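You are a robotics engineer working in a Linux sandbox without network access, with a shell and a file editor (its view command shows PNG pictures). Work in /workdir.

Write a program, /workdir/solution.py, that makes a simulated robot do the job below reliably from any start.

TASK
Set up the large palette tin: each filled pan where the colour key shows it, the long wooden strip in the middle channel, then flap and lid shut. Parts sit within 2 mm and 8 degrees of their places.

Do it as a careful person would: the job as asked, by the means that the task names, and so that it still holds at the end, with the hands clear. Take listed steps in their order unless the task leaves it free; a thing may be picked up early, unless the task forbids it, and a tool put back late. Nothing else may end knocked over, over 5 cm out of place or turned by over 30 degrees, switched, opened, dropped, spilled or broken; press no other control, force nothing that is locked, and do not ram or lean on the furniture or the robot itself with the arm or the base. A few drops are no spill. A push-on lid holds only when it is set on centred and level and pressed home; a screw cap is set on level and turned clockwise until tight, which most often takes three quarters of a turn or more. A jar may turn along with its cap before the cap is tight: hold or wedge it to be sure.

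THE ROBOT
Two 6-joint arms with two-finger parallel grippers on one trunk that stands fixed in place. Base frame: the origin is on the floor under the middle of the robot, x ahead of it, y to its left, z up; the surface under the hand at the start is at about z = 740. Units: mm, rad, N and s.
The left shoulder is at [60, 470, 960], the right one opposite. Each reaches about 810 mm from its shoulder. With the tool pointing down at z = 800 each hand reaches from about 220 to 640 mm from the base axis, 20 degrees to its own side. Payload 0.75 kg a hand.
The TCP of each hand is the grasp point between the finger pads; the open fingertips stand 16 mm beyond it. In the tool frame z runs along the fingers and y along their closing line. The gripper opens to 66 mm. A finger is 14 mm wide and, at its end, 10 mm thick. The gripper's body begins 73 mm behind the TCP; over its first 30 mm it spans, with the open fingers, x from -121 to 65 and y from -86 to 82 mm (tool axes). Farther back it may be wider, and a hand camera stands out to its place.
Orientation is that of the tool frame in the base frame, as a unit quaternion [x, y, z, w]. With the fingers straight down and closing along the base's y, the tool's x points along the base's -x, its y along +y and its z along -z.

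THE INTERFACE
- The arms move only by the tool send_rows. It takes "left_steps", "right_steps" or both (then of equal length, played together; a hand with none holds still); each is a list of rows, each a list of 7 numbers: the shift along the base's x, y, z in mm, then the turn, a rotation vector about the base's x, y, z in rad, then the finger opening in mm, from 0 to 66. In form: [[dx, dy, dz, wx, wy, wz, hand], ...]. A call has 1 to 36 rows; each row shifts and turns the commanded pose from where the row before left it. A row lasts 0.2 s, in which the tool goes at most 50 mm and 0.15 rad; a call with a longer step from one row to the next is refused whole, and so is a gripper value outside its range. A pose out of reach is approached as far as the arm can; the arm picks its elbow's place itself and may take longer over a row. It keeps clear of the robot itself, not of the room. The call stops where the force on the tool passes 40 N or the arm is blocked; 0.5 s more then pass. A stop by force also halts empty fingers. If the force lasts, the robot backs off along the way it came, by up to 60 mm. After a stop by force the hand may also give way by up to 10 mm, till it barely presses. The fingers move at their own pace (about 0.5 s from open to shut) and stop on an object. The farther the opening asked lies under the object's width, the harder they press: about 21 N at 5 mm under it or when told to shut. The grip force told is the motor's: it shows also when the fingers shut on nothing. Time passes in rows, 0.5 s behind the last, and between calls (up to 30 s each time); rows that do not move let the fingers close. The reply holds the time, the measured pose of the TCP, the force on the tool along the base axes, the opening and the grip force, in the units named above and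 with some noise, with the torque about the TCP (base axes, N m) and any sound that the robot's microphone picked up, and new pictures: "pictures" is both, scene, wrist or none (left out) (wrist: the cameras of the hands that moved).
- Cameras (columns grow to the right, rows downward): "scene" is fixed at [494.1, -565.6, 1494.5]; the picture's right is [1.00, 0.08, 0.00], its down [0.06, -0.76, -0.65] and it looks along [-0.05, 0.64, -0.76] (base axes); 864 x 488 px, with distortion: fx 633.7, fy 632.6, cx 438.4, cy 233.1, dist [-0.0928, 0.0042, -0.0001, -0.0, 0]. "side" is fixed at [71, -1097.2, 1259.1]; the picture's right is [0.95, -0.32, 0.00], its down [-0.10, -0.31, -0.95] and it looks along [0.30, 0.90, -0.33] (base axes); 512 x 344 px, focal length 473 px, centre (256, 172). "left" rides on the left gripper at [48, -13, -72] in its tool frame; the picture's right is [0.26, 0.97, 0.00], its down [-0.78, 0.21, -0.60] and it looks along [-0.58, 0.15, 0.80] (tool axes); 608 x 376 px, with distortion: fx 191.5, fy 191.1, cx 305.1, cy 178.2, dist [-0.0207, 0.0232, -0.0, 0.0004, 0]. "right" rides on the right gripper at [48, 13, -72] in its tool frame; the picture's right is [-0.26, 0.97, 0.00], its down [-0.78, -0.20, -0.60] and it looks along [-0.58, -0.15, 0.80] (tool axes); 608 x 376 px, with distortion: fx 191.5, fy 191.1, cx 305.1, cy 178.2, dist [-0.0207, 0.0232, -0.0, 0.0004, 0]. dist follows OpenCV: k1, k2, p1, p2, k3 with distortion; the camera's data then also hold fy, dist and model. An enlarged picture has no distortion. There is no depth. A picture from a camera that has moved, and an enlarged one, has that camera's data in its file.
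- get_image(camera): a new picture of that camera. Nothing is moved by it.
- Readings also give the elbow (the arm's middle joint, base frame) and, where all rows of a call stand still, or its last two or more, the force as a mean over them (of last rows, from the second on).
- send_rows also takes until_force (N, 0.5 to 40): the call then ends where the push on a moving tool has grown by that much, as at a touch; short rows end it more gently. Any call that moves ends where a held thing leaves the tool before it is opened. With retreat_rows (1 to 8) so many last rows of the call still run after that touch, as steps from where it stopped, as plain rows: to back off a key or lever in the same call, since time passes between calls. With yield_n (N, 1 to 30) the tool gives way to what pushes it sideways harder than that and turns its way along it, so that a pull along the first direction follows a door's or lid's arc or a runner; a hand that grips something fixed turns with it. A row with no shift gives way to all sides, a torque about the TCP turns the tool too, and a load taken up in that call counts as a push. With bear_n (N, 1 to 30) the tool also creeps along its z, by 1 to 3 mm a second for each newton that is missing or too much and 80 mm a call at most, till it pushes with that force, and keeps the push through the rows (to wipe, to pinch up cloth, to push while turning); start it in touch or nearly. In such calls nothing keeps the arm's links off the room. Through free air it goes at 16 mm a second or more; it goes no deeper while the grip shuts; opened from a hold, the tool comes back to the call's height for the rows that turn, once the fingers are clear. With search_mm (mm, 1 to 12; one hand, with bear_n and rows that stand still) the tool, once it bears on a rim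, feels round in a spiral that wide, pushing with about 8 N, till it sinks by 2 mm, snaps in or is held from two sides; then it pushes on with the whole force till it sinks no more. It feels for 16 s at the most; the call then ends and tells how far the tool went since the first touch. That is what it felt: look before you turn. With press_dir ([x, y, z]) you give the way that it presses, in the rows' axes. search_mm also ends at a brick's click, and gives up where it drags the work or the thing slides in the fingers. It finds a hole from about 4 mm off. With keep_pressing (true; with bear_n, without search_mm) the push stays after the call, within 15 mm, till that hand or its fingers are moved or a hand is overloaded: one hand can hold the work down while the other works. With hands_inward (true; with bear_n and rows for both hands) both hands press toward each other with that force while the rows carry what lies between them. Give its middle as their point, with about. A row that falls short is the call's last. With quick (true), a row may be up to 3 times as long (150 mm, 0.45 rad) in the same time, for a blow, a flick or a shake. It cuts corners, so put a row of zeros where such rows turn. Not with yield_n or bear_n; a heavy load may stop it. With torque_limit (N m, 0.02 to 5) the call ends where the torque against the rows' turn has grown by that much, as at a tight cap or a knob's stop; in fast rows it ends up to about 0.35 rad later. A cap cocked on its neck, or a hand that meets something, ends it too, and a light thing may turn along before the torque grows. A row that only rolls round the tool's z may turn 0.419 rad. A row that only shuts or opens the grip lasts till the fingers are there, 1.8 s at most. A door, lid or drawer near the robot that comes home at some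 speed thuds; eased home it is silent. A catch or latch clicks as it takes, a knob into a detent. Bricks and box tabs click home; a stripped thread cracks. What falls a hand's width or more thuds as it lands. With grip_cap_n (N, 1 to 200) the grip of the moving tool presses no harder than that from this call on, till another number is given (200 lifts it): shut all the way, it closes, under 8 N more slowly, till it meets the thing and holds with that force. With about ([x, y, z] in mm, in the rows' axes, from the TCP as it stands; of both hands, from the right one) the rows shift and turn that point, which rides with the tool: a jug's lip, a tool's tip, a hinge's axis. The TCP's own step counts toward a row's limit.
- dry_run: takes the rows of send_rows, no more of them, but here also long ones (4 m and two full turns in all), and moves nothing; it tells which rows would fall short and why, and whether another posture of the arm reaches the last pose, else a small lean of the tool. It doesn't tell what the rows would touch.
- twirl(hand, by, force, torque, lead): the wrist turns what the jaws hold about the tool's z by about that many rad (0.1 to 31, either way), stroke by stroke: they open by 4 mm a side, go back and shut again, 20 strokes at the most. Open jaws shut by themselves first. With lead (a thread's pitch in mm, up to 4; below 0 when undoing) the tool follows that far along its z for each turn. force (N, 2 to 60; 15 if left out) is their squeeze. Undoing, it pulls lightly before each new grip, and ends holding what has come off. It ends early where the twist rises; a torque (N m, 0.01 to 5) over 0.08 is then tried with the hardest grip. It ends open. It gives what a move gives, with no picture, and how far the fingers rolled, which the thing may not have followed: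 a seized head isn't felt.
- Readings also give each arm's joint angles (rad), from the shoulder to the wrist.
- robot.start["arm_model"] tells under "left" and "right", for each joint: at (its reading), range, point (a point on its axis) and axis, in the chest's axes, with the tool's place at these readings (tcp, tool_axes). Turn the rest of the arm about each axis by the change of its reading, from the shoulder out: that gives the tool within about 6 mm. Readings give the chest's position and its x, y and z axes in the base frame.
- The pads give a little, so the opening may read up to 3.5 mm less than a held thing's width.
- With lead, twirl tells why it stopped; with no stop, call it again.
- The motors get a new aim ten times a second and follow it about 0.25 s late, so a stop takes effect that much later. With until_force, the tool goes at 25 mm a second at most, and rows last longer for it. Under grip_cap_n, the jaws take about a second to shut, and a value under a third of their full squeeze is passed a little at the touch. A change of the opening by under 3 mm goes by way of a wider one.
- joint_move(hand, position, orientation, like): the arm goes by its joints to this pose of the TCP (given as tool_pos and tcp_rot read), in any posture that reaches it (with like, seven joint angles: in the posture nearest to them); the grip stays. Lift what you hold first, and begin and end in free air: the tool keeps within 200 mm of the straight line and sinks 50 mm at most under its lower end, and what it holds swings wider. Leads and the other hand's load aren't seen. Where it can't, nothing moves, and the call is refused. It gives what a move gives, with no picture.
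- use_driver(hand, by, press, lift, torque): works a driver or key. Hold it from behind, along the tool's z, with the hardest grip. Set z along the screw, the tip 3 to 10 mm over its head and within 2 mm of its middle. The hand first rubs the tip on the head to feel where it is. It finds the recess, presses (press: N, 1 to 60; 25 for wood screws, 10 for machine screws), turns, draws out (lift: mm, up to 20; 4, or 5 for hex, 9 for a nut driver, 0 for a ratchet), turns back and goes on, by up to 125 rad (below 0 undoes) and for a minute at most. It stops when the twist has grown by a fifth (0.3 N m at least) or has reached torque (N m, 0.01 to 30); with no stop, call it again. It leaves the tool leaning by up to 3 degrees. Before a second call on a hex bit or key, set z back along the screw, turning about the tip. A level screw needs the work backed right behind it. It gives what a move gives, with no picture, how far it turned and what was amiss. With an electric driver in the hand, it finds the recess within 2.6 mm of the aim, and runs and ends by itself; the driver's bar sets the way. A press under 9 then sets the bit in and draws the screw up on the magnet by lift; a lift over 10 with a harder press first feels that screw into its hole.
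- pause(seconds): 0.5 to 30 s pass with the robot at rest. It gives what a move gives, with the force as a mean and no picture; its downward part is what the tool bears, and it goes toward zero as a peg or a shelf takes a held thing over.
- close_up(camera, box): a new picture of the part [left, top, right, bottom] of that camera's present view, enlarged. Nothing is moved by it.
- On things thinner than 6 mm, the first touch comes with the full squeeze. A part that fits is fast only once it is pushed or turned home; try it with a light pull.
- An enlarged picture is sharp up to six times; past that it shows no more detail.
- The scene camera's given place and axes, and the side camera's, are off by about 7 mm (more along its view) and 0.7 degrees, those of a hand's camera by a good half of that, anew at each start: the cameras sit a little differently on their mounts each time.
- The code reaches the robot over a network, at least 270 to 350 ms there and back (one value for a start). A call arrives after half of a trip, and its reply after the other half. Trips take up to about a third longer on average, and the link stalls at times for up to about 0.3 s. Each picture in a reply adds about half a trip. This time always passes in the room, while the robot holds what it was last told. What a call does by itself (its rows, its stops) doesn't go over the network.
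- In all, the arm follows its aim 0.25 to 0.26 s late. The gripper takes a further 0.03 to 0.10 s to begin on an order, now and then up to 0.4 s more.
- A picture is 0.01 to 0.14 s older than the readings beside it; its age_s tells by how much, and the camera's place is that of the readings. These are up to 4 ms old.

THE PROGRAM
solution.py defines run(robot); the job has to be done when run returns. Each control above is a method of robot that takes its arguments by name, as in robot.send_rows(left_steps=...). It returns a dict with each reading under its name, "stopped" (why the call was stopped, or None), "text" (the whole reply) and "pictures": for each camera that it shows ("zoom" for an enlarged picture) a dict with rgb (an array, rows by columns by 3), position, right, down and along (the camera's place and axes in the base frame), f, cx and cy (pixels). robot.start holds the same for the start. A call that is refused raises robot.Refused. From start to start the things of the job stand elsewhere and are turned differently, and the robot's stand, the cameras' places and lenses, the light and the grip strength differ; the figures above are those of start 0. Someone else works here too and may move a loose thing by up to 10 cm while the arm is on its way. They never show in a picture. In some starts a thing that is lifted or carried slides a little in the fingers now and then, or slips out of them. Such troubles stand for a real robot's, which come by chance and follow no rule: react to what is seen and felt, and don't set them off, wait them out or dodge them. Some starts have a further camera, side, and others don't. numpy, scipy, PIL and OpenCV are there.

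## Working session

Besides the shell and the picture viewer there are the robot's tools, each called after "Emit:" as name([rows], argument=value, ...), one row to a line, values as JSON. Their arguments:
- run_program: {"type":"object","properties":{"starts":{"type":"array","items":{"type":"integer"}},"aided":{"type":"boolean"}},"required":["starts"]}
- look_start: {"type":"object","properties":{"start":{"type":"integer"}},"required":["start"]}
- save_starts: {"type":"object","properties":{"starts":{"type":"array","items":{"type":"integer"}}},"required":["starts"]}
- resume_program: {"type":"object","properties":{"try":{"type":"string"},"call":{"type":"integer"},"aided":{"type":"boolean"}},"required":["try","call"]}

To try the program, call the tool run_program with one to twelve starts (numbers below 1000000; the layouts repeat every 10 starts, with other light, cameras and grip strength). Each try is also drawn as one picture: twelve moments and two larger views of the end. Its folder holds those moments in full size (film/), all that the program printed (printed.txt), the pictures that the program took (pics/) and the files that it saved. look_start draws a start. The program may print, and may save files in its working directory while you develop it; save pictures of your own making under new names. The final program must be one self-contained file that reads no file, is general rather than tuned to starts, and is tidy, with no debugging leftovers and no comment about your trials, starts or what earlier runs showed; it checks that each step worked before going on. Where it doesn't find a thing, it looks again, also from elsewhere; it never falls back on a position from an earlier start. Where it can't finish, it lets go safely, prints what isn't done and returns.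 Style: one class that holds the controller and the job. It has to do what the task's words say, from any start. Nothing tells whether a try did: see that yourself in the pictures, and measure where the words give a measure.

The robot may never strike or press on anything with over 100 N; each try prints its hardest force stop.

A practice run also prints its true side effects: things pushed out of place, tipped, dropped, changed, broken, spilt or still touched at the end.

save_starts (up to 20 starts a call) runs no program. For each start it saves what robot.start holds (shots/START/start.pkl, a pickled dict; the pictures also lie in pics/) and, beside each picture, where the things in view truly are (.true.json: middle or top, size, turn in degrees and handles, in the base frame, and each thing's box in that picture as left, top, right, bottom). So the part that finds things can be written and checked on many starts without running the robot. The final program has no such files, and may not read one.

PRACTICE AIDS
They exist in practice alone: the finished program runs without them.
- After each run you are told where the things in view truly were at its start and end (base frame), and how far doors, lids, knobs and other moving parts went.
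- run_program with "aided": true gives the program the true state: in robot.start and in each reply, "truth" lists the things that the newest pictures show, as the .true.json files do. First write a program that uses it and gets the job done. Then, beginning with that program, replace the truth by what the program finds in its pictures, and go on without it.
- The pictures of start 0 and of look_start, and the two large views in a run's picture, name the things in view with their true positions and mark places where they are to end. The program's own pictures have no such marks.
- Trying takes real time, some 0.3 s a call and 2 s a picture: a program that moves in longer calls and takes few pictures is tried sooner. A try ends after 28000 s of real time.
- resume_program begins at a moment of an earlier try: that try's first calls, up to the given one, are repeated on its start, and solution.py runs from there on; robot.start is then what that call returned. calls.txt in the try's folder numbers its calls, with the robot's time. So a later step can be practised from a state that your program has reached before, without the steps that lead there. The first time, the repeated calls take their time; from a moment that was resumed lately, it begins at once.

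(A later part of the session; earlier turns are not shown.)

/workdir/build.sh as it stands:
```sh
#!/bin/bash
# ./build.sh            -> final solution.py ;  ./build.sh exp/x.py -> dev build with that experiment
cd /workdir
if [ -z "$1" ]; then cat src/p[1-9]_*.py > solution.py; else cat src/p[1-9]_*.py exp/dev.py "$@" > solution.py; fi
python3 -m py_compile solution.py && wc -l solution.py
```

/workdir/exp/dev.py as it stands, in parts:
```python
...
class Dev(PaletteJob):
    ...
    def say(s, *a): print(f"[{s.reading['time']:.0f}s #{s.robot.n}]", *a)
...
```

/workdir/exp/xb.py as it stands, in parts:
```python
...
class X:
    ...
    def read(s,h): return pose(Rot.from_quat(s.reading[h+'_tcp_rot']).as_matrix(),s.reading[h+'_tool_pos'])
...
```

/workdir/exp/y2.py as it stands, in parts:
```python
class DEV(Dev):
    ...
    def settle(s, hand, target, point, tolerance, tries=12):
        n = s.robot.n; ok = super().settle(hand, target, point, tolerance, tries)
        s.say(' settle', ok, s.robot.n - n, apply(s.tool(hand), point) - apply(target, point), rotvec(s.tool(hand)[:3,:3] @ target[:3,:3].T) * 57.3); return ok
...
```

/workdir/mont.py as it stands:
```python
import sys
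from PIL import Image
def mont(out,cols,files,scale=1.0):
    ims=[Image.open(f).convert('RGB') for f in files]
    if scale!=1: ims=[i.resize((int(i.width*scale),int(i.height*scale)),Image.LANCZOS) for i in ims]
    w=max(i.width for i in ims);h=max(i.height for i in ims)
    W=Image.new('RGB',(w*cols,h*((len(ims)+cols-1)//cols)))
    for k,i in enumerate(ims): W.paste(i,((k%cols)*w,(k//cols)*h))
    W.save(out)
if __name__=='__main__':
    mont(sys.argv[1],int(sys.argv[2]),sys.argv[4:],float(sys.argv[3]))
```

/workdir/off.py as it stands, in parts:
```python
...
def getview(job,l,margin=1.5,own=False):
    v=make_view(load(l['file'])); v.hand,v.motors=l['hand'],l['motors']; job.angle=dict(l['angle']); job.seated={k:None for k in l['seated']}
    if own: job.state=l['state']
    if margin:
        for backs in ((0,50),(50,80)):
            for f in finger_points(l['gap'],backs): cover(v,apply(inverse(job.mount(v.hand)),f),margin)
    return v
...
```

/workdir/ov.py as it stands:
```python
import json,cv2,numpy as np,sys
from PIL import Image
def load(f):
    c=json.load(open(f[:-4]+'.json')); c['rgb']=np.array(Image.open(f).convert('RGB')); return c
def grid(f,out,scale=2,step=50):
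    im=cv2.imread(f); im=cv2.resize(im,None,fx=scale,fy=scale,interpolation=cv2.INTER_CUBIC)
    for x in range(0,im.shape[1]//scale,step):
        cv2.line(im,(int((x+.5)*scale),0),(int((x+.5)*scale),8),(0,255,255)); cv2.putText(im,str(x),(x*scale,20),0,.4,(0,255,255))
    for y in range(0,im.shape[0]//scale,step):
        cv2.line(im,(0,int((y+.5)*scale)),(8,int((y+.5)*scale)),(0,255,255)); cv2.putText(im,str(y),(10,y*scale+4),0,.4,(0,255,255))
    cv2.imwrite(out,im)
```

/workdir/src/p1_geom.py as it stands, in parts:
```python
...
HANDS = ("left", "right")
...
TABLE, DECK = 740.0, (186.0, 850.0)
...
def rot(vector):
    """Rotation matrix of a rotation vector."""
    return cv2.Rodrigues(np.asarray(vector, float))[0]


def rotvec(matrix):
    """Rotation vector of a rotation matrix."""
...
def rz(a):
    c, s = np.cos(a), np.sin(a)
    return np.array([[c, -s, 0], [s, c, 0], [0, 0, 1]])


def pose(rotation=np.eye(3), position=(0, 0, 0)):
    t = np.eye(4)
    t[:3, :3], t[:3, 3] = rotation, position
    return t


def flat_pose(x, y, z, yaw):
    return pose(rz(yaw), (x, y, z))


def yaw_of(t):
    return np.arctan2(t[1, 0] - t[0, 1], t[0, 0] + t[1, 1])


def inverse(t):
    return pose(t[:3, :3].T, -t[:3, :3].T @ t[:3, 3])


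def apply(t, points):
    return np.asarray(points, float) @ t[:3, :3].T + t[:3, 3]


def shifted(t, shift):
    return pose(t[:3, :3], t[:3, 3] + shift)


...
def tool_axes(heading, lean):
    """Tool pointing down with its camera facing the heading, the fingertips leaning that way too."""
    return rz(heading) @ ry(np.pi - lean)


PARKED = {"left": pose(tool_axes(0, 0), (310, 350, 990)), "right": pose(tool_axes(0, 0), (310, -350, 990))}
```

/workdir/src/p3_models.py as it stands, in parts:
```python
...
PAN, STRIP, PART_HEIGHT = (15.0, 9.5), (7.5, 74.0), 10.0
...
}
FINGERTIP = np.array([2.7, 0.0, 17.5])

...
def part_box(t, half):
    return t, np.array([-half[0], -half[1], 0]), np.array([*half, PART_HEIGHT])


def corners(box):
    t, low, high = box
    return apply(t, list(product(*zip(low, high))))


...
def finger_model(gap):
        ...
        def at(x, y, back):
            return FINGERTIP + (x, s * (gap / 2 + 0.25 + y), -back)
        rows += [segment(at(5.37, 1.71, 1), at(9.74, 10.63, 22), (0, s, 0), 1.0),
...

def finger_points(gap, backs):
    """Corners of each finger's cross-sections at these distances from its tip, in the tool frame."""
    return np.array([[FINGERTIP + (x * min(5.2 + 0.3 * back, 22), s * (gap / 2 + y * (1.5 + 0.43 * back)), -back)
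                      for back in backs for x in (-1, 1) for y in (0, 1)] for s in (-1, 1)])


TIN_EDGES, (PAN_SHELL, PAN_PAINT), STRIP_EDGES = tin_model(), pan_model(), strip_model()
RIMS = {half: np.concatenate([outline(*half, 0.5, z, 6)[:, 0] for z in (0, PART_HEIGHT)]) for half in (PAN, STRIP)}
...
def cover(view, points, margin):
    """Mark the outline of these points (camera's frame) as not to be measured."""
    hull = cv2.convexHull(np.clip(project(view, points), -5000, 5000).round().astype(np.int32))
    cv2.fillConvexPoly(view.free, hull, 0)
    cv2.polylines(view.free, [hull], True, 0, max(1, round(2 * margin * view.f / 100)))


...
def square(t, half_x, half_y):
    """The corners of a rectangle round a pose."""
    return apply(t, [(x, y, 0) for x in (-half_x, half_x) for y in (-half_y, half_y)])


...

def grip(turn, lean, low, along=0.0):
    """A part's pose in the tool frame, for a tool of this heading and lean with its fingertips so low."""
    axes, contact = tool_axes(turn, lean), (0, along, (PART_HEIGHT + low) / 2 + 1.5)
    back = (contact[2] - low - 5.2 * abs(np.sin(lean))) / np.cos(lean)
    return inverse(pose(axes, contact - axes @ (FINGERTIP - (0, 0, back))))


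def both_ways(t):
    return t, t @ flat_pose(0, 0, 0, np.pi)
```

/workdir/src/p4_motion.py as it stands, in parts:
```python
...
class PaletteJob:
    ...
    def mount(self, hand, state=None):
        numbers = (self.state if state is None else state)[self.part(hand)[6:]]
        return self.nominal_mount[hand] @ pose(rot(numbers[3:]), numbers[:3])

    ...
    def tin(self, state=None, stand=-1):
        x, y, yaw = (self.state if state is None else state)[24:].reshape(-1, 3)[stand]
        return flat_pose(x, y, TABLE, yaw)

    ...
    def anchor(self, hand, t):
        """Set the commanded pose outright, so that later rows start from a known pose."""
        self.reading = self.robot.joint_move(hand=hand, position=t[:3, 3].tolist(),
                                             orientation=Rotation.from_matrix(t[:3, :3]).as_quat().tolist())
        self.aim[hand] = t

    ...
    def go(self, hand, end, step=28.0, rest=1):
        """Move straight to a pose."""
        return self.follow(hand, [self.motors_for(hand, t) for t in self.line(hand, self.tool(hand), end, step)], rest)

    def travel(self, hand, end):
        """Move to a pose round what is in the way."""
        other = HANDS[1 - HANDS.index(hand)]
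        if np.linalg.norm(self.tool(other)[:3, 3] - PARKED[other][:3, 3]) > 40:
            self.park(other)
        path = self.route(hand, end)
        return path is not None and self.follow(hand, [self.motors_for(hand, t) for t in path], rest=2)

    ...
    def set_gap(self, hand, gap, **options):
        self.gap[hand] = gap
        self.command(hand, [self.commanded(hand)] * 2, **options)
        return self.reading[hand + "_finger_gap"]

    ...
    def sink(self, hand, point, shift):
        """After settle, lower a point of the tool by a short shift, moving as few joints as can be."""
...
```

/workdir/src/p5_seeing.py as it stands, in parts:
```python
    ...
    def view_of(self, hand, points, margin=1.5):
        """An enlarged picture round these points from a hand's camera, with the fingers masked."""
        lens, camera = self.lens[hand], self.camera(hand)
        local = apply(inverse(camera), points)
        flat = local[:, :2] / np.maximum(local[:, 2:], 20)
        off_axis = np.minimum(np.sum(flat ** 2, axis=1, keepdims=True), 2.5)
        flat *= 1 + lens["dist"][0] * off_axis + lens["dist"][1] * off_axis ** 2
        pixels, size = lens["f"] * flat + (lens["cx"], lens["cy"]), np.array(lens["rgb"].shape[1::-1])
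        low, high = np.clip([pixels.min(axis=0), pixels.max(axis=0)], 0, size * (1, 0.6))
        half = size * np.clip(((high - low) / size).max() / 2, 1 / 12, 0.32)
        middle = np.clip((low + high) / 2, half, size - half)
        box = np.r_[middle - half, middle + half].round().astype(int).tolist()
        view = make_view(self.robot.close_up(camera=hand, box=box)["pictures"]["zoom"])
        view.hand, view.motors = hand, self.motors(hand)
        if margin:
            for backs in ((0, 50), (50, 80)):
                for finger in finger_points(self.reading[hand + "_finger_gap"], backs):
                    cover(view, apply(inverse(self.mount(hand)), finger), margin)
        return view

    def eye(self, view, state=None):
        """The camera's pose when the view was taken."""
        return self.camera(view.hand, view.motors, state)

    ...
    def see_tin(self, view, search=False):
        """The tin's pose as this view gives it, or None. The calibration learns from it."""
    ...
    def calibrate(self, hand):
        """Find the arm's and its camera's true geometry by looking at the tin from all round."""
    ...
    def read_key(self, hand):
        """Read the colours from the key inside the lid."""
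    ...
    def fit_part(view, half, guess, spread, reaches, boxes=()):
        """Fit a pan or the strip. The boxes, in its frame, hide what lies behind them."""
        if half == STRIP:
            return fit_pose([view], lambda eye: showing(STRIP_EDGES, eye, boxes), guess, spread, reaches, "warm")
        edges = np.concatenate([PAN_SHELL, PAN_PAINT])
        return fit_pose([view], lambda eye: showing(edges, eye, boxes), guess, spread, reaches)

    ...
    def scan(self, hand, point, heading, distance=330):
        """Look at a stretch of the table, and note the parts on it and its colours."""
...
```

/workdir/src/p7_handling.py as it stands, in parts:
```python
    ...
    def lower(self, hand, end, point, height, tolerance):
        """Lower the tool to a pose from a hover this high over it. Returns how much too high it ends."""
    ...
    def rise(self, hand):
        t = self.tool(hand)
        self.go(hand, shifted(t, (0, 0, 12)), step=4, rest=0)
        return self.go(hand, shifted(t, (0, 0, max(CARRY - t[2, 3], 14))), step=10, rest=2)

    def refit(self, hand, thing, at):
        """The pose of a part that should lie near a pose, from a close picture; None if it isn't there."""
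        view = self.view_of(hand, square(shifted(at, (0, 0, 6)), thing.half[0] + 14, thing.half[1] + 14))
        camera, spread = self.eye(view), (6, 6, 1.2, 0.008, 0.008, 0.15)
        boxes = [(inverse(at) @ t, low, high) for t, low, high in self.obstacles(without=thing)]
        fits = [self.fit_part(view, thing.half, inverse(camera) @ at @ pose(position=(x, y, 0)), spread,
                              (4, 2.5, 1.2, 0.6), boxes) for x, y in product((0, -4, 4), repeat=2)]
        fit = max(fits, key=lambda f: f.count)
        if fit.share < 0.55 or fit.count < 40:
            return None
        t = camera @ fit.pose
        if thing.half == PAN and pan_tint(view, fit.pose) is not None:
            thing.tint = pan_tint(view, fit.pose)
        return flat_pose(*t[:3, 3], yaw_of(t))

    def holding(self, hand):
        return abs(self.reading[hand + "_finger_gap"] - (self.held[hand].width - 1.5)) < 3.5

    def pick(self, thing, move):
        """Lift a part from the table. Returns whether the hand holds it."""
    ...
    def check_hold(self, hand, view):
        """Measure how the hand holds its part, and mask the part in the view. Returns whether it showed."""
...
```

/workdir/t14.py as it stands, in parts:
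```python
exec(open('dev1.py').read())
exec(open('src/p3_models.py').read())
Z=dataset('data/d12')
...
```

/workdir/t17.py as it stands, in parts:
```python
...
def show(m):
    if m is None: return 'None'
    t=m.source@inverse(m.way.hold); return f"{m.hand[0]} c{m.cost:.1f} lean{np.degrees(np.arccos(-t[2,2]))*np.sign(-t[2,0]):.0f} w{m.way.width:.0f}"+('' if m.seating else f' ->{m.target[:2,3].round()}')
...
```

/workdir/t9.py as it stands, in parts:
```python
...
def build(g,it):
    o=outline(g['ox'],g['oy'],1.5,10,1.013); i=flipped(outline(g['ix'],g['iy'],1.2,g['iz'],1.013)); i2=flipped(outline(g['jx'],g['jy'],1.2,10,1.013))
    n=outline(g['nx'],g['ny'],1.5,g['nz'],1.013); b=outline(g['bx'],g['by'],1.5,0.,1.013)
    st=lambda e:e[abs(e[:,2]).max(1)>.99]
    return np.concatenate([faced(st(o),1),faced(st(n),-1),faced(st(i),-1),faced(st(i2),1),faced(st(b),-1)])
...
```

```bash
cd /workdir; ls runs/016_start0/pics/*zoom.png | tail -13 | tr '\n' ' '; python3 mont.py my/m.png 3 0.75 $(ls runs/016_start0/pics/*zoom.png | tail -11); tail -32 runs/016_start0/calls.txt | cut -c1-200
```

```text
runs/016_start0/pics/065_zoom.png runs/016_start0/pics/068_zoom.png runs/016_start0/pics/072_zoom.png runs/016_start0/pics/083_zoom.png runs/016_start0/pics/086_zoom.png runs/016_start0/pics/093_zoom.png runs/016_start0/pics/098_zoom.png runs/016_start0/pics/100_zoom.png runs/016_start0/pics/109_zoom.png runs/016_start0/pics/112_zoom.png runs/016_start0/pics/117_zoom.png runs/016_start0/pics/122_zoom.png runs/016_start0/pics/124_zoom.png 69 144.8 s send_rows
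70 147.3 s send_rows
71 149.8 s send_rows
72 152.0 s send_rows
73 152.3 s close_up
74 154.5 s send_rows
75 156.3 s send_rows
76 157.8 s send_rows
77 158.2 s close_up
78 161.4 s send_rows
79 161.8 s close_up
80 163.3 s send_rows
81 165.8 s send_rows
82 168.2 s send_rows
83 170.5 s send_rows
84 171.9 s send_rows
85 173.9 s send_rows
86 175.6 s send_rows
87 175.9 s close_up
88 178.4 s send_rows
89 178.8 s close_up
90 180.6 s send_rows
91 183.0 s send_rows
92 185.5 s send_rows
93 187.7 s send_rows
94 188.1 s close_up
95 189.9 s send_rows
96 192.0 s send_rows
97 193.8 s send_rows
98 194.2 s close_up
99 197.2 s send_rows
100 197.6 s close_up
```

View /workdir/my/m.png

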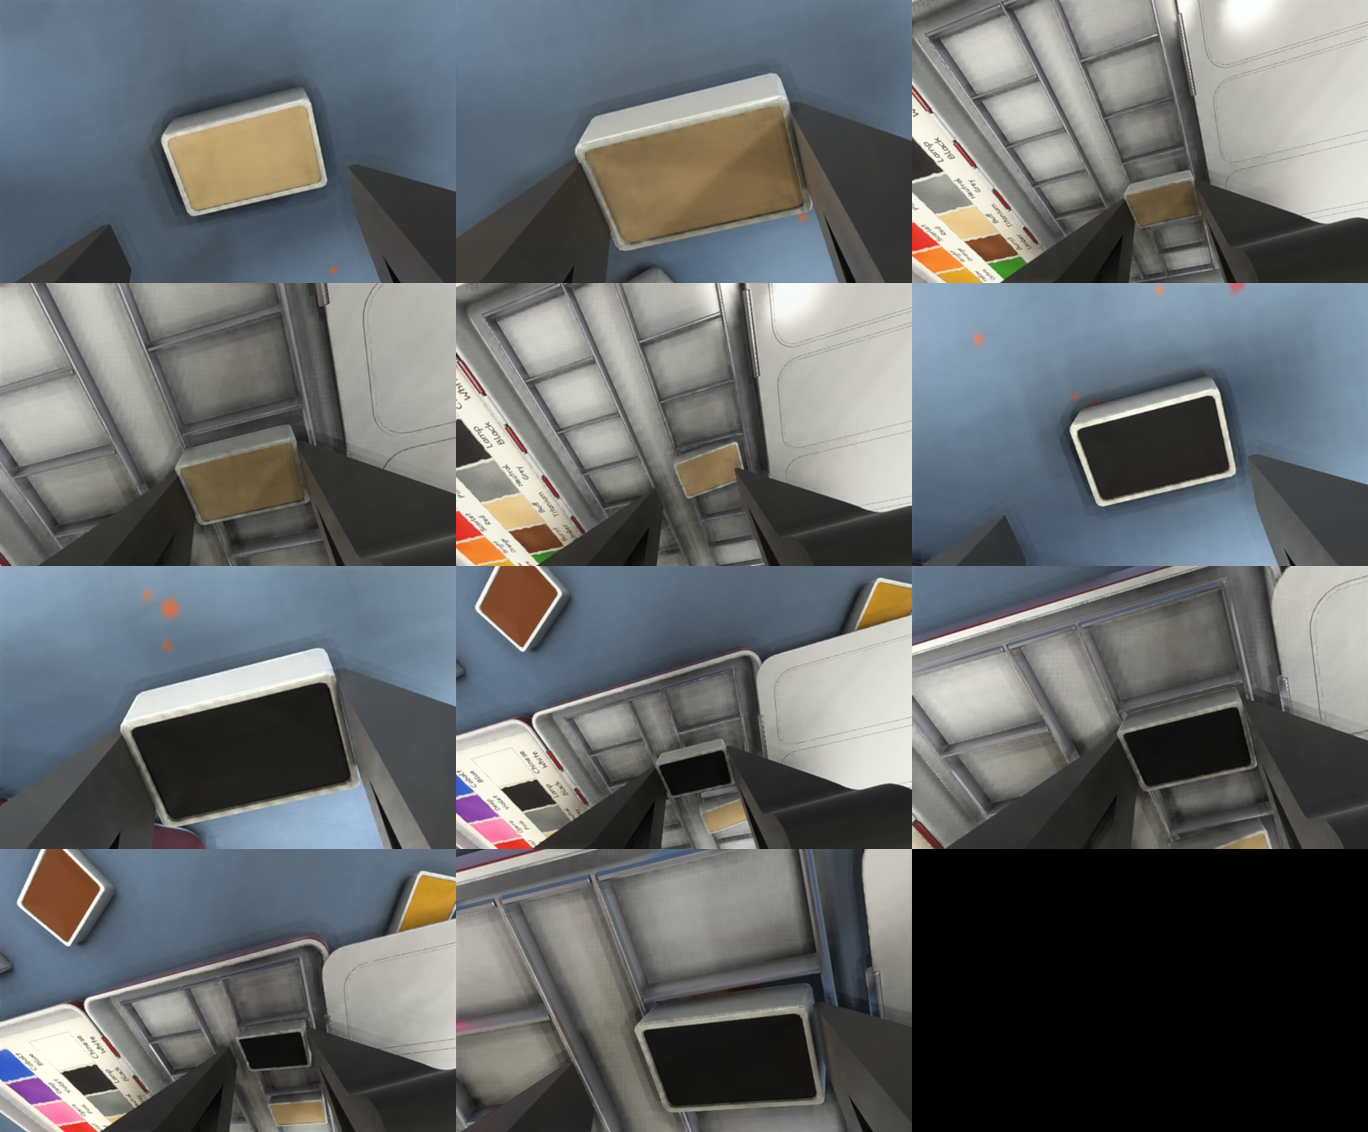

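```bash
cd /workdir; cat > exp/y3.py <<'E'


class DEV(Dev):
    def experiment(s):
        for h in HANDS: s.anchor(h, PARKED[h])
        for h in ('left', 'right'): s.calibrate(h)
        s.read_key('right'); h = 'right'
        for x in (385, 495): s.scan(h, np.array([x, -190, TABLE]), 0.26)
        thing = min(s.loose, key=lambda t: np.linalg.norm(t.pose[:2, 3] - (430, -225)))
        at = min(both_ways(thing.pose), key=lambda t: -t[0, 0])
        def look(at):
            s.gap[h] = 66; t = at @ inverse(grip(np.pi / 2, 0, 4)); s.travel(h, shifted(t, (0, 0, 30)))
            a = s.refit(h, thing, at); s.say('  pan', a[:3, 3], round(np.degrees(yaw_of(a)), 1)); a[2, 3] = 740; return a
        at = look(at)
        # table touch
        s.gap[h] = 20; t = at @ pose(position=(45, 0, 0)) @ inverse(grip(np.pi / 2, 0, 0)); s.travel(h, shifted(t, (0, 0, 30)))
        s.lower(h, shifted(t, (0, 0, 3)), FINGERTIP, 6, (3, 2))
        for k in range(6):
            s.sink(h, FINGERTIP, (0, 0, -1.5)); s.say('touch', apply(s.tool(h), FINGERTIP)[2] - 740, s.reading[h + '_ft_force'])
        s.rise(h)
        # outer face pushes the long side; closing axis along the pan's y
        sign = 1
        for low in (8, 6.5, 5, 3, 1):
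            sign = -sign
            s.gap[h] = 10; t = at @ pose(position=(0, -sign * (9.5 + 5 + 13), 0)) @ inverse(grip(0, 0, low))
            s.travel(h, shifted(t, (0, 0, 30))); s.lower(h, t, FINGERTIP, 8, (2, 2))
            for g in (22, 28, 34, 40): s.set_gap(h, g)
            tool, g = s.tool(h), s.reading[h + '_finger_gap']
            s.set_gap(h, 10); s.rise(h)
            at = look(at @ pose(position=(0, sign * 7, 0)))
            tip = apply(inverse(at) @ tool, FINGERTIP)
            s.say('thick: back', round(10 - tip[2], 1), 'thickness', round(abs(tip[1]) - 9.5 - g / 2, 1), 'sign', sign, 'gap', g)
        # narrow face pushes the long side
        for low in (8, 5, 2, 7):
            sign = -sign
            s.gap[h] = 14; t = at @ pose(position=(0, -sign * (9.5 + 16), 0)) @ inverse(grip(np.pi / 2, 0, low))
            s.travel(h, shifted(t, (0, 0, 30))); s.lower(h, t, FINGERTIP, 8, (2, 2))
            s.go(h, shifted(t, at[:3, 1] * sign * 16), step=2, rest=2); tool = s.tool(h)
            s.go(h, t, step=4); s.rise(h)
            at = look(at @ pose(position=(0, sign * 7, 0)))
            tip = apply(inverse(at) @ tool, FINGERTIP)
            s.say('wide: back', round(10 - tip[2], 1), 'half', round(abs(tip[1]) - 9.5, 1), 'side(tool x)', np.sign((tool[:3, 0] @ at[:3, 1]) * sign))
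E
./build.sh exp/y3.py
```

```text
1349 solution.py
```

Emit:
run_program(starts=[0])

```text
start 0: the program ran to its end; ended at 309 s after 156 calls; force stops 0; side effects: none; picture: runs/017_start0/film.png
truly, at the start (base frame, mm): large palette tin middle [434.0, -51.0, 748.0], turned -89.0 degrees; filled pan middle [250.0, 48.0, 745.0], turned 48.0 degrees; filled pan middle [331.0, -127.0, 745.0], turned 157.0 degrees; filled pan middle [441.0, 114.0, 745.0], turned -149.0 degrees; filled pan middle [284.0, -80.0, 745.0], turned 42.0 degrees; filled pan middle [522.0, -162.0, 745.0], turned -85.0 degrees; filled pan middle [285.0, -204.0, 745.0], turned 85.0 degrees; filled pan middle [269.0, 125.0, 745.0], turned -70.0 degrees; filled pan middle [323.0, 79.0, 745.0], turned -160.0 degrees; filled pan middle [460.0, -169.0, 745.0], turned -65.0 degrees; filled pan middle [433.0, -227.0, 745.0], turned 94.0 degrees; filled pan middle [580.0, -189.0, 745.0], turned 66.0 degrees; filled pan middle [380.0, -179.0, 745.0], turned -61.0 degrees; filled pan middle [563.0, 106.0, 745.0], turned 106.0 degrees; long wooden strip middle [444.0, 67.0, 745.0], turned 3.0 degrees; large tin flap middle [337.0, -54.0, 757.0], turned to 180.0 degrees (shut 0.0, open 180.0)
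truly, at the end (base frame, mm): large palette tin middle [434.0, -51.0, 748.0], turned -89.0 degrees; filled pan middle [250.0, 48.0, 745.0], turned 48.0 degrees; filled pan middle [331.0, -127.0, 745.0], turned 157.0 degrees; filled pan middle [441.0, 114.0, 745.0], turned -149.0 degrees; filled pan middle [284.0, -80.0, 745.0], turned 42.0 degrees; filled pan middle [522.0, -162.0, 745.0], turned -85.0 degrees; filled pan middle [285.0, -204.0, 745.0], turned 85.0 degrees; filled pan middle [269.0, 125.0, 745.0], turned -70.0 degrees; filled pan middle [323.0, 79.0, 745.0], turned -160.0 degrees; filled pan middle [460.0, -169.0, 745.0], turned -65.0 degrees; filled pan middle [431.0, -240.0, 745.0], turned 92.0 degrees; filled pan middle [580.0, -189.0, 745.0], turned 66.0 degrees; filled pan middle [380.0, -179.0, 745.0], turned -61.0 degrees; filled pan middle [563.0, 106.0, 745.0], turned 106.0 degrees; long wooden strip middle [444.0, 67.0, 745.0], turned 3.0 degrees; clamp bar middle [405.0, -382.0, 744.0], turned -91.0 degrees
truly, parts that move: large tin flap turns from 0 (shut) to 180 (open) degrees: 180 at the start, 180 to 180 on the way, 180 at the end; large tin lid turns from 0 (shut) to 180 (open) degrees: 180 at the start, 180 to 180 on the way, 180 at the end
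```

```bash
cd /workdir; cat runs/017_start0/dev.txt | cut -c1-240
```

```text
[82s #37]   pan [ 427.1 -225.4  739.9] 5.0
[92s #42] touch 0.014273837565724534 [-2.6, -2.8, 3.7]
[93s #43] touch -0.39306175431227075 [-1.9, -2.8, 2.7]
[95s #44] touch -1.9892288266030391 [-1.3, -2.1, 3.0]
[97s #45] touch -2.397391731031348 [2.1, 0.8, 6.1]
[98s #46] touch -2.411960470492886 [-0.3, -0.9, 8.0]
[100s #47] touch -2.4123674047656323 [-4.3, -3.3, 10.6]
[129s #62]   pan [ 425.1 -229.6  739.8] 4.8
[129s #62] thick: back 2.0 thickness 2.9 sign -1 gap 40.2
[154s #75]   pan [ 424.8 -222.4  739.5] 4.8
[154s #75] thick: back 2.4 thickness 4.5 sign 1 gap 40.0
[178s #88]   pan [ 425.4 -237.6  739.5] 4.1
[178s #88] thick: back 6.7 thickness 11.9 sign -1 gap 40.4
[207s #102]   pan [ 425.6 -237.8  739.5] 4.1
[207s #102] thick: back 0.1 thickness -3.8 sign 1 gap 40.2
[232s #115]   pan [ 426.  -251.1  739.8] 4.0
[232s #115] thick: back 10.8 thickness 11.5 sign -1 gap 39.9
[251s #125]   pan [ 425.3 -240.5  739.6] 3.1
[251s #125] wide: back 3.4 half 9.7 side(tool x) -1.0
[272s #136]   pan [ 425.6 -243.8  739.8] 2.9
[272s #136] wide: back 4.7 half 4.7 side(tool x) 1.0
[290s #146]   pan [ 425.5 -235.   739.6] 2.8
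[290s #146] wide: back 8.7 half 9.2 side(tool x) -1.0
[308s #156]   pan [ 425.5 -239.1  739.7] 2.9
[308s #156] wide: back 3.2 half 4.8 side(tool x) 1.0
```

```bash
cd /workdir
python3 - <<'E'
p='src/p3_models.py'; s=open(p).read()
s=s.replace("FINGERTIP = np.array([2.7, 0.0, 17.5])","""# The middle between the fingers' ends, in the tool frame: of the pads, which touch, and of the tips, which show.
FINGERTIP, FINGER_POINT = np.array([0.3, 0.0, 15.4]), np.array([2.7, 0.0, 17.5])
PAD_HALF_WIDTH, PAD_THICKNESS = 7.0, 10.5""")
s=s.replace("return FINGERTIP + (x, s * (gap / 2 + 0.25 + y), -back)","return FINGER_POINT + (x, s * (gap / 2 + 0.25 + y), -back)")
a=s.index("def finger_points("); b=s.index("TIN_EDGES, (PAN_SHELL")
s=s[:a]+'''def finger_points(gap, backs, pads=True):
    """Corners of each finger's cross-sections at these distances from its end, in the tool frame."""
    tip, wide, thick = (FINGERTIP, PAD_HALF_WIDTH, PAD_THICKNESS) if pads else (FINGER_POINT, 0, 0)
    return np.array([[tip + (x * np.clip(5.2 + 0.3 * back, wide, 22),
                             s * (gap / 2 + y * max(1.5 + 0.43 * back, thick)), -back)
                      for back in backs for x in (-1, 1) for y in (0, 1)] for s in (-1, 1)])


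'''+s[b:]
a=s.index("def grip("); b=s.index("def both_ways")
s=s[:a]+'''def grip(turn, lean, depth, along=0.0):
    """A part's pose in the tool frame, for a tool of this heading and lean whose pads reach so deep down it."""
    axes = tool_axes(turn, lean)
    middle = np.array([0, along, PART_HEIGHT - depth + PAD_HALF_WIDTH * abs(np.sin(lean))])
    return inverse(pose(axes, middle + axes @ (0.5 * PAD_HALF_WIDTH * np.sin(lean), 0, 0) - axes @ FINGERTIP
                        + (0, 0, 0)))


'''+s[b:]
s=s.replace('''    axes = tool_axes(turn, lean)
    middle = np.array([0, along, PART_HEIGHT - depth + PAD_HALF_WIDTH * abs(np.sin(lean))])
    return inverse(pose(axes, middle + axes @ (0.5 * PAD_HALF_WIDTH * np.sin(lean), 0, 0) - axes @ FINGERTIP
                        + (0, 0, 0)))
''','''    axes = tool_axes(turn, lean)
    middle = rz(turn) @ (4 * np.sin(lean), 0, PART_HEIGHT - depth + PAD_HALF_WIDTH * abs(np.sin(lean)))
    return inverse(pose(axes, middle + (0, along, 0) - axes @ FINGERTIP))
''')
open(p,'w').write(s)
p='src/p5_seeing.py'; s=open(p).read()
s=s.replace('finger_points(self.reading[hand + "_finger_gap"], backs)','finger_points(self.reading[hand + "_finger_gap"], backs, pads=False)')
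open(p,'w').write(s)
p='src/p7_handling.py'; s=open(p).read()
s=s.replace("(6, 6, 1.2, 0.008, 0.008, 0.15)","(6, 6, 0.1, 0.004, 0.004, 0.15)")
open(p,'w').write(s)
p='off.py'; s=open(p).read()
s=s.replace("finger_points(l['gap'],backs)","finger_points(l['gap'],backs,False)")
open(p,'w').write(s)
E
cat > exp/y4.py <<'E'


class DEV(Dev):
    def measure(s, h, place, guess=None):
        seat = s.seat(place); v = s.view_of(h, square(shifted(seat, (0, 0, 5)), 60, 50))
        s.seated = {place: 1}; tin = s.see_tin(v); s.seated = {}
        seat = s.seat(place, tin); g = inverse(s.eye(v)) @ seat
        fits = [s.fit_part(v, PAN, g @ pose(rot((a, b, 0)), (x, y, z)), (2, 2, 2, .15, .1, .1), (3, 1.5, .8, .4))
                for x, y, z, a, b in ((0, 0, 0, 0, 0), (0, 1.5, 2, .2, 0), (0, -1.5, 2, -.2, 0), (1.5, 0, 2, 0, -.14), (-1.5, 0, 2, 0, .14), (0, 0, 4, 0, 0))]
        f = max(fits, key=lambda f: f.count)
        d = inverse(seat) @ s.eye(v) @ f.pose
        return seat, d, f.share
    def experiment(s):
        for h in HANDS: s.anchor(h, PARKED[h])
        h = 'right'; s.calibrate(h)
        s.read_key('right')
        for x in (385, 495): s.scan(h, np.array([x, s.tin()[1, 3] - 140, TABLE]), 0.26)
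        thing = min(s.loose, key=lambda t: np.linalg.norm(t.pose[:2, 3] - (460, -169)))
        src = min(both_ways(thing.pose), key=lambda t: -t[0, 0])
        way = SimpleNamespace(hold=grip(0, 0, 3.5), half=PAN, width=19)
        ok = s.pick(thing, SimpleNamespace(hand=h, way=way, source=src, gap=31)); s.say('pick', ok, s.reading[h + '_finger_gap'])
        place = 4; rng = np.random.default_rng(1)
        for k, (ox, oy) in enumerate([(0, 0), (0, .5), (0, -.8), (0, 1.1), (0, -1.4), (0, 1.7), (0, -2), (.6, 0), (-1, 0), (1.4, 0), (-1.8, 0), (2.2, 0), (1, 1), (-1, -1), (0, .9), (0, -.4)]):
            t = s.seat(place) @ inverse(thing.hold); s.travel(h, shifted(t, (0, 0, 24)))
            v = s.view_of(h, square(s.tool(h) @ thing.hold @ pose(position=(0, 0, 5)), 22, 18)); ok = s.check_hold(h, v)
            d = inverse(way.hold) @ thing.hold; s.say(k, 'hold', ok, d[:3, 3], rotvec(d) * 57.3, s.reading[h + '_finger_gap'])
            v = s.view_of(h, square(shifted(s.seat(place), (0, 0, 15)), 70, 55)); cover(v, corners(part_box(inverse(s.mount(h)) @ thing.hold, PAN)), 1.5)
            seat = s.seat(place, s.see_tin(v))
            s.settle(h, seat @ pose(position=(ox, oy, 7)) @ inverse(thing.hold), thing.hold[:3, 3], (0.6, 1.0))
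            a = inverse(seat) @ s.tool(h) @ thing.hold
            v = s.view_of(h, square(shifted(s.seat(place), (0, 0, 8)), 60, 50)); cover(v, corners(part_box(inverse(s.mount(h)) @ thing.hold, PAN)), 1.5)
            b = inverse(s.seat(place, s.see_tin(v))) @ s.tool(h) @ thing.hold
            s.set_gap(h, 25); s.held[h] = None; s.gap[h] = 50; s.rise(h)
            seat, d, share = s.measure(h, place)
            s.say('   at', a[:3, 3], 'seen', b[:3, 3], rotvec(b) * 57.3, '->', d[:3, 3], rotvec(d) * 57.3, round(share, 2))
            at = seat @ d; s.gap[h] = 28
            s.lower(h, flat_pose(*at[:3, 3], yaw_of(at)) @ inverse(way.hold), FINGERTIP, 8, (1, 1.5))
            s.set_gap(h, 12); thing.hold = way.hold.copy(); s.held[h] = thing; s.rise(h)
            if not s.holding(h): s.say('lost'); break
E
./build.sh exp/y4.py
```

```text
1350 solution.py
```

Emit:
run_program(starts=[0])

```text
start 0: the program ran to its end; ended at 807 s after 424 calls; force stops 0; side effects: filled brown is still touched; picture: runs/018_start0/film.png
truly, at the start (base frame, mm): large palette tin middle [434.0, -51.0, 748.0], turned -89.0 degrees; filled pan middle [250.0, 48.0, 745.0], turned 48.0 degrees; filled pan middle [331.0, -127.0, 745.0], turned 157.0 degrees; filled pan middle [441.0, 114.0, 745.0], turned -149.0 degrees; filled pan middle [284.0, -80.0, 745.0], turned 42.0 degrees; filled pan middle [522.0, -162.0, 745.0], turned -85.0 degrees; filled pan middle [285.0, -204.0, 745.0], turned 85.0 degrees; filled pan middle [269.0, 125.0, 745.0], turned -70.0 degrees; filled pan middle [323.0, 79.0, 745.0], turned -160.0 degrees; filled pan middle [460.0, -169.0, 745.0], turned -65.0 degrees; filled pan middle [433.0, -227.0, 745.0], turned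 94.0 degrees; filled pan middle [580.0, -189.0, 745.0], turned 66.0 degrees; filled pan middle [380.0, -179.0, 745.0], turned -61.0 degrees; filled pan middle [563.0, 106.0, 745.0], turned 106.0 degrees; long wooden strip middle [444.0, 67.0, 745.0], turned 3.0 degrees; large tin flap middle [337.0, -54.0, 757.0], turned to 180.0 degrees (shut 0.0, open 180.0)
truly, at the end (base frame, mm): large palette tin middle [422.0, -56.0, 748.0], turned -89.0 degrees; filled pan middle [250.0, 48.0, 745.0], turned 48.0 degrees; filled pan middle [331.0, -127.0, 745.0], turned 157.0 degrees; filled pan middle [441.0, 114.0, 745.0], turned -149.0 degrees; filled pan middle [284.0, -80.0, 745.0], turned 42.0 degrees; filled pan middle [522.0, -162.0, 745.0], turned -85.0 degrees; filled pan middle [285.0, -204.0, 745.0], turned 85.0 degrees; filled pan middle [269.0, 125.0, 745.0], turned -70.0 degrees; filled pan middle [323.0, 79.0, 745.0], turned -160.0 degrees; filled pan middle [406.0, -77.0, 774.0], turned -89.0 degrees; filled pan middle [433.0, -227.0, 745.0], turned 94.0 degrees; filled pan middle [580.0, -189.0, 745.0], turned 66.0 degrees; filled pan middle [380.0, -179.0, 745.0], turned -61.0 degrees; filled pan middle [563.0, 106.0, 745.0], turned 106.0 degrees; long wooden strip middle [444.0, 67.0, 745.0], turned 3.0 degrees; large tin flap middle [325.0, -57.0, 757.0], turned to 180.0 degrees (shut 0.0, open 180.0)
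truly, parts that move: large tin flap turns from 0 (shut) to 180 (open) degrees: 180 at the start, 180 to 180 on the way, 180 at the end; large tin lid turns from 0 (shut) to 180 (open) degrees: 180 at the start, 180 to 180 on the way, 180 at the end
```

```bash
cd /workdir; cat runs/018_start0/dev.txt | cut -c1-240
```

```text
[64s #30] pick True 17.7
[66s #32] 0 hold True [ 0.4  0.3 -0.2] [ 0.1  1.2 -0.6] 17.7
[77s #40]    at [ 0.1 -0.2  7.6] seen [ 0.2 -0.3  7.6] [-0.1 -0.1  0.1] -> [-1.2 -0.3  0.7] [0.3 1.  0.1] 1.0
[100s #52] 1 hold True [0.6 0.4 1.1] [ 0.2  1.2 -0. ] 17.9
[132s #68]    at [0.7 0.4 7.1] seen [0.6 0.  7.1] [-0.1 -0.1 -0.2] -> [-0.8 -0.2  0.3] [-0.8  0.6 -0.8] 0.99
[148s #77] 2 hold False [0. 0. 0.] [0. 0. 0.] 18.1
[168s #88]    at [ 0.6 -0.6  6.9] seen [ 0.5 -0.9  6.7] [0.  0.1 0. ] -> [-1.5 -0.1  1.1] [ 1.2  2.  -0.4] 1.0
[188s #99] 3 hold False [0. 0. 0.] [0. 0. 0.] 17.9
[210s #111]    at [-0.1  1.6  6.2] seen [-0.2  1.5  6.3] [ 0.1  0.1 -0.1] -> [2.9 0.4 3.6] [ 0.5 -9.4  0.4] 1.0
[228s #121] 4 hold False [0. 0. 0.] [0. 0. 0.] 18.1
[254s #135]    at [ 0.1 -1.5  6.6] seen [ 0.6 -0.   6.3] [ 0.   0.  -0.7] -> [-0.3 -0.3  0.6] [0.2 0.9 0. ] 1.0
[273s #145] 5 hold True [ 0.4  0.2 -0.2] [-0.4  0.9 -0.4] 18.3
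[302s #160]    at [0.8 1.5 6.3] seen [0.8 1.3 6.4] [-0.1 -0.  -0.1] -> [-1.3 -0.4  1. ] [-0.9  1.2 -0.3] 1.0
[322s #171] 6 hold True [ 0.2  0.3 -1.2] [-0.   1.2 -0.9] 18.1
[353s #187]    at [ 0.8 -2.4  6.2] seen [ 0.8 -2.5  6.2] [ 0.2 -0.2  0.1] -> [-0.1 -2.7  2.9] [-16.4   0.7   1.1] 0.95
[374s #198] 7 hold False [0. 0. 0.] [0. 0. 0.] 19.7
[395s #210]    at [ 1.2 -0.2  7.5] seen [ 0.9 -0.4  7.6] [0. 0. 0.] -> [4.4 0.7 3.7] [  3.2 -10.2  -0.6] 0.99
[423s #224] 8 hold False [0. 0. 0.] [0. 0. 0.] 18.2
[457s #241]    at [-1.7 -0.8  6.2] seen [-1.6 -0.4  6.2] [-0.   0.1 -0.4] -> [ 0.3  0.5 -0.3] [1.8 0.3 0.2] 0.98
[478s #252] 9 hold True [0.2 0.2 0.2] [-0.4  0.6 -0.5] 18.2
[509s #268]    at [1.9 0.  7.5] seen [ 2.1 -0.3  7.5] [ 0.1 -0.2 -0. ] -> [-1.6  0.   1.2] [ 1.4  2.1 -0.5] 1.0
[532s #280] 10 hold True [0.4 0.2 0.4] [-0.7  1.2  0.3] 18.2
[557s #293]    at [-1.8  0.1  6.9] seen [-1.7 -0.2  6.8] [ 0.1  0.1 -0. ] -> [-0.3 -0.5  0.6] [-1.9  0.9  0.1] 0.99
[578s #304] 11 hold True [-0.4  0.2 -0.4] [-0.7  0.9  0.1] 18.2
[600s #316]    at [2.1 0.3 7.2] seen [ 2.  -0.2  7. ] [-0.  -0.2 -0.1] -> [2.3 0.8 3.1] [ 2.1 -8.   0.7] 1.0
[626s #329] 12 hold False [0. 0. 0.] [0. 0. 0.] 18.0
[643s #339]    at [1.5 1.  7.9] seen [1.4 1.1 7.8] [ 0.1  0.2 -0.3] -> [-0.1  0.2  0.1] [0.5 0.9 0.5] 0.99
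[669s #352] 13 hold True [0.4 0.1 0.4] [-0.7  1.  -0.5] 18.4
[703s #369]    at [-1.3 -0.7  6.5] seen [-1.3 -0.7  6.4] [-0.2  0.1  0.2] -> [-1.4 -0.5  1. ] [-0.8  1.2 -0.2] 1.0
[726s #381] 14 hold True [ 0.3  0.2 -0.2] [ 0.1  0.6 -1.2] 17.9
[741s #390]    at [0.2 0.7 7.7] seen [0.  0.4 7.6] [ 0.2  0.1 -0.1] -> [ 0.2  0.2 -0.3] [ 0.2  0.  -0.3] 0.96
[771s #405] 15 hold True [-0.7  0.2 -0.4] [-0.4  0.8 -0.1] 18.1
[788s #415]    at [-0.4 -0.4  7.2] seen [-0.1 -0.3  7.1] [ 0.   0.1 -0.1] -> [ 0.1  0.5 -0.4] [1.1 0.2 0.1] 1.0
```

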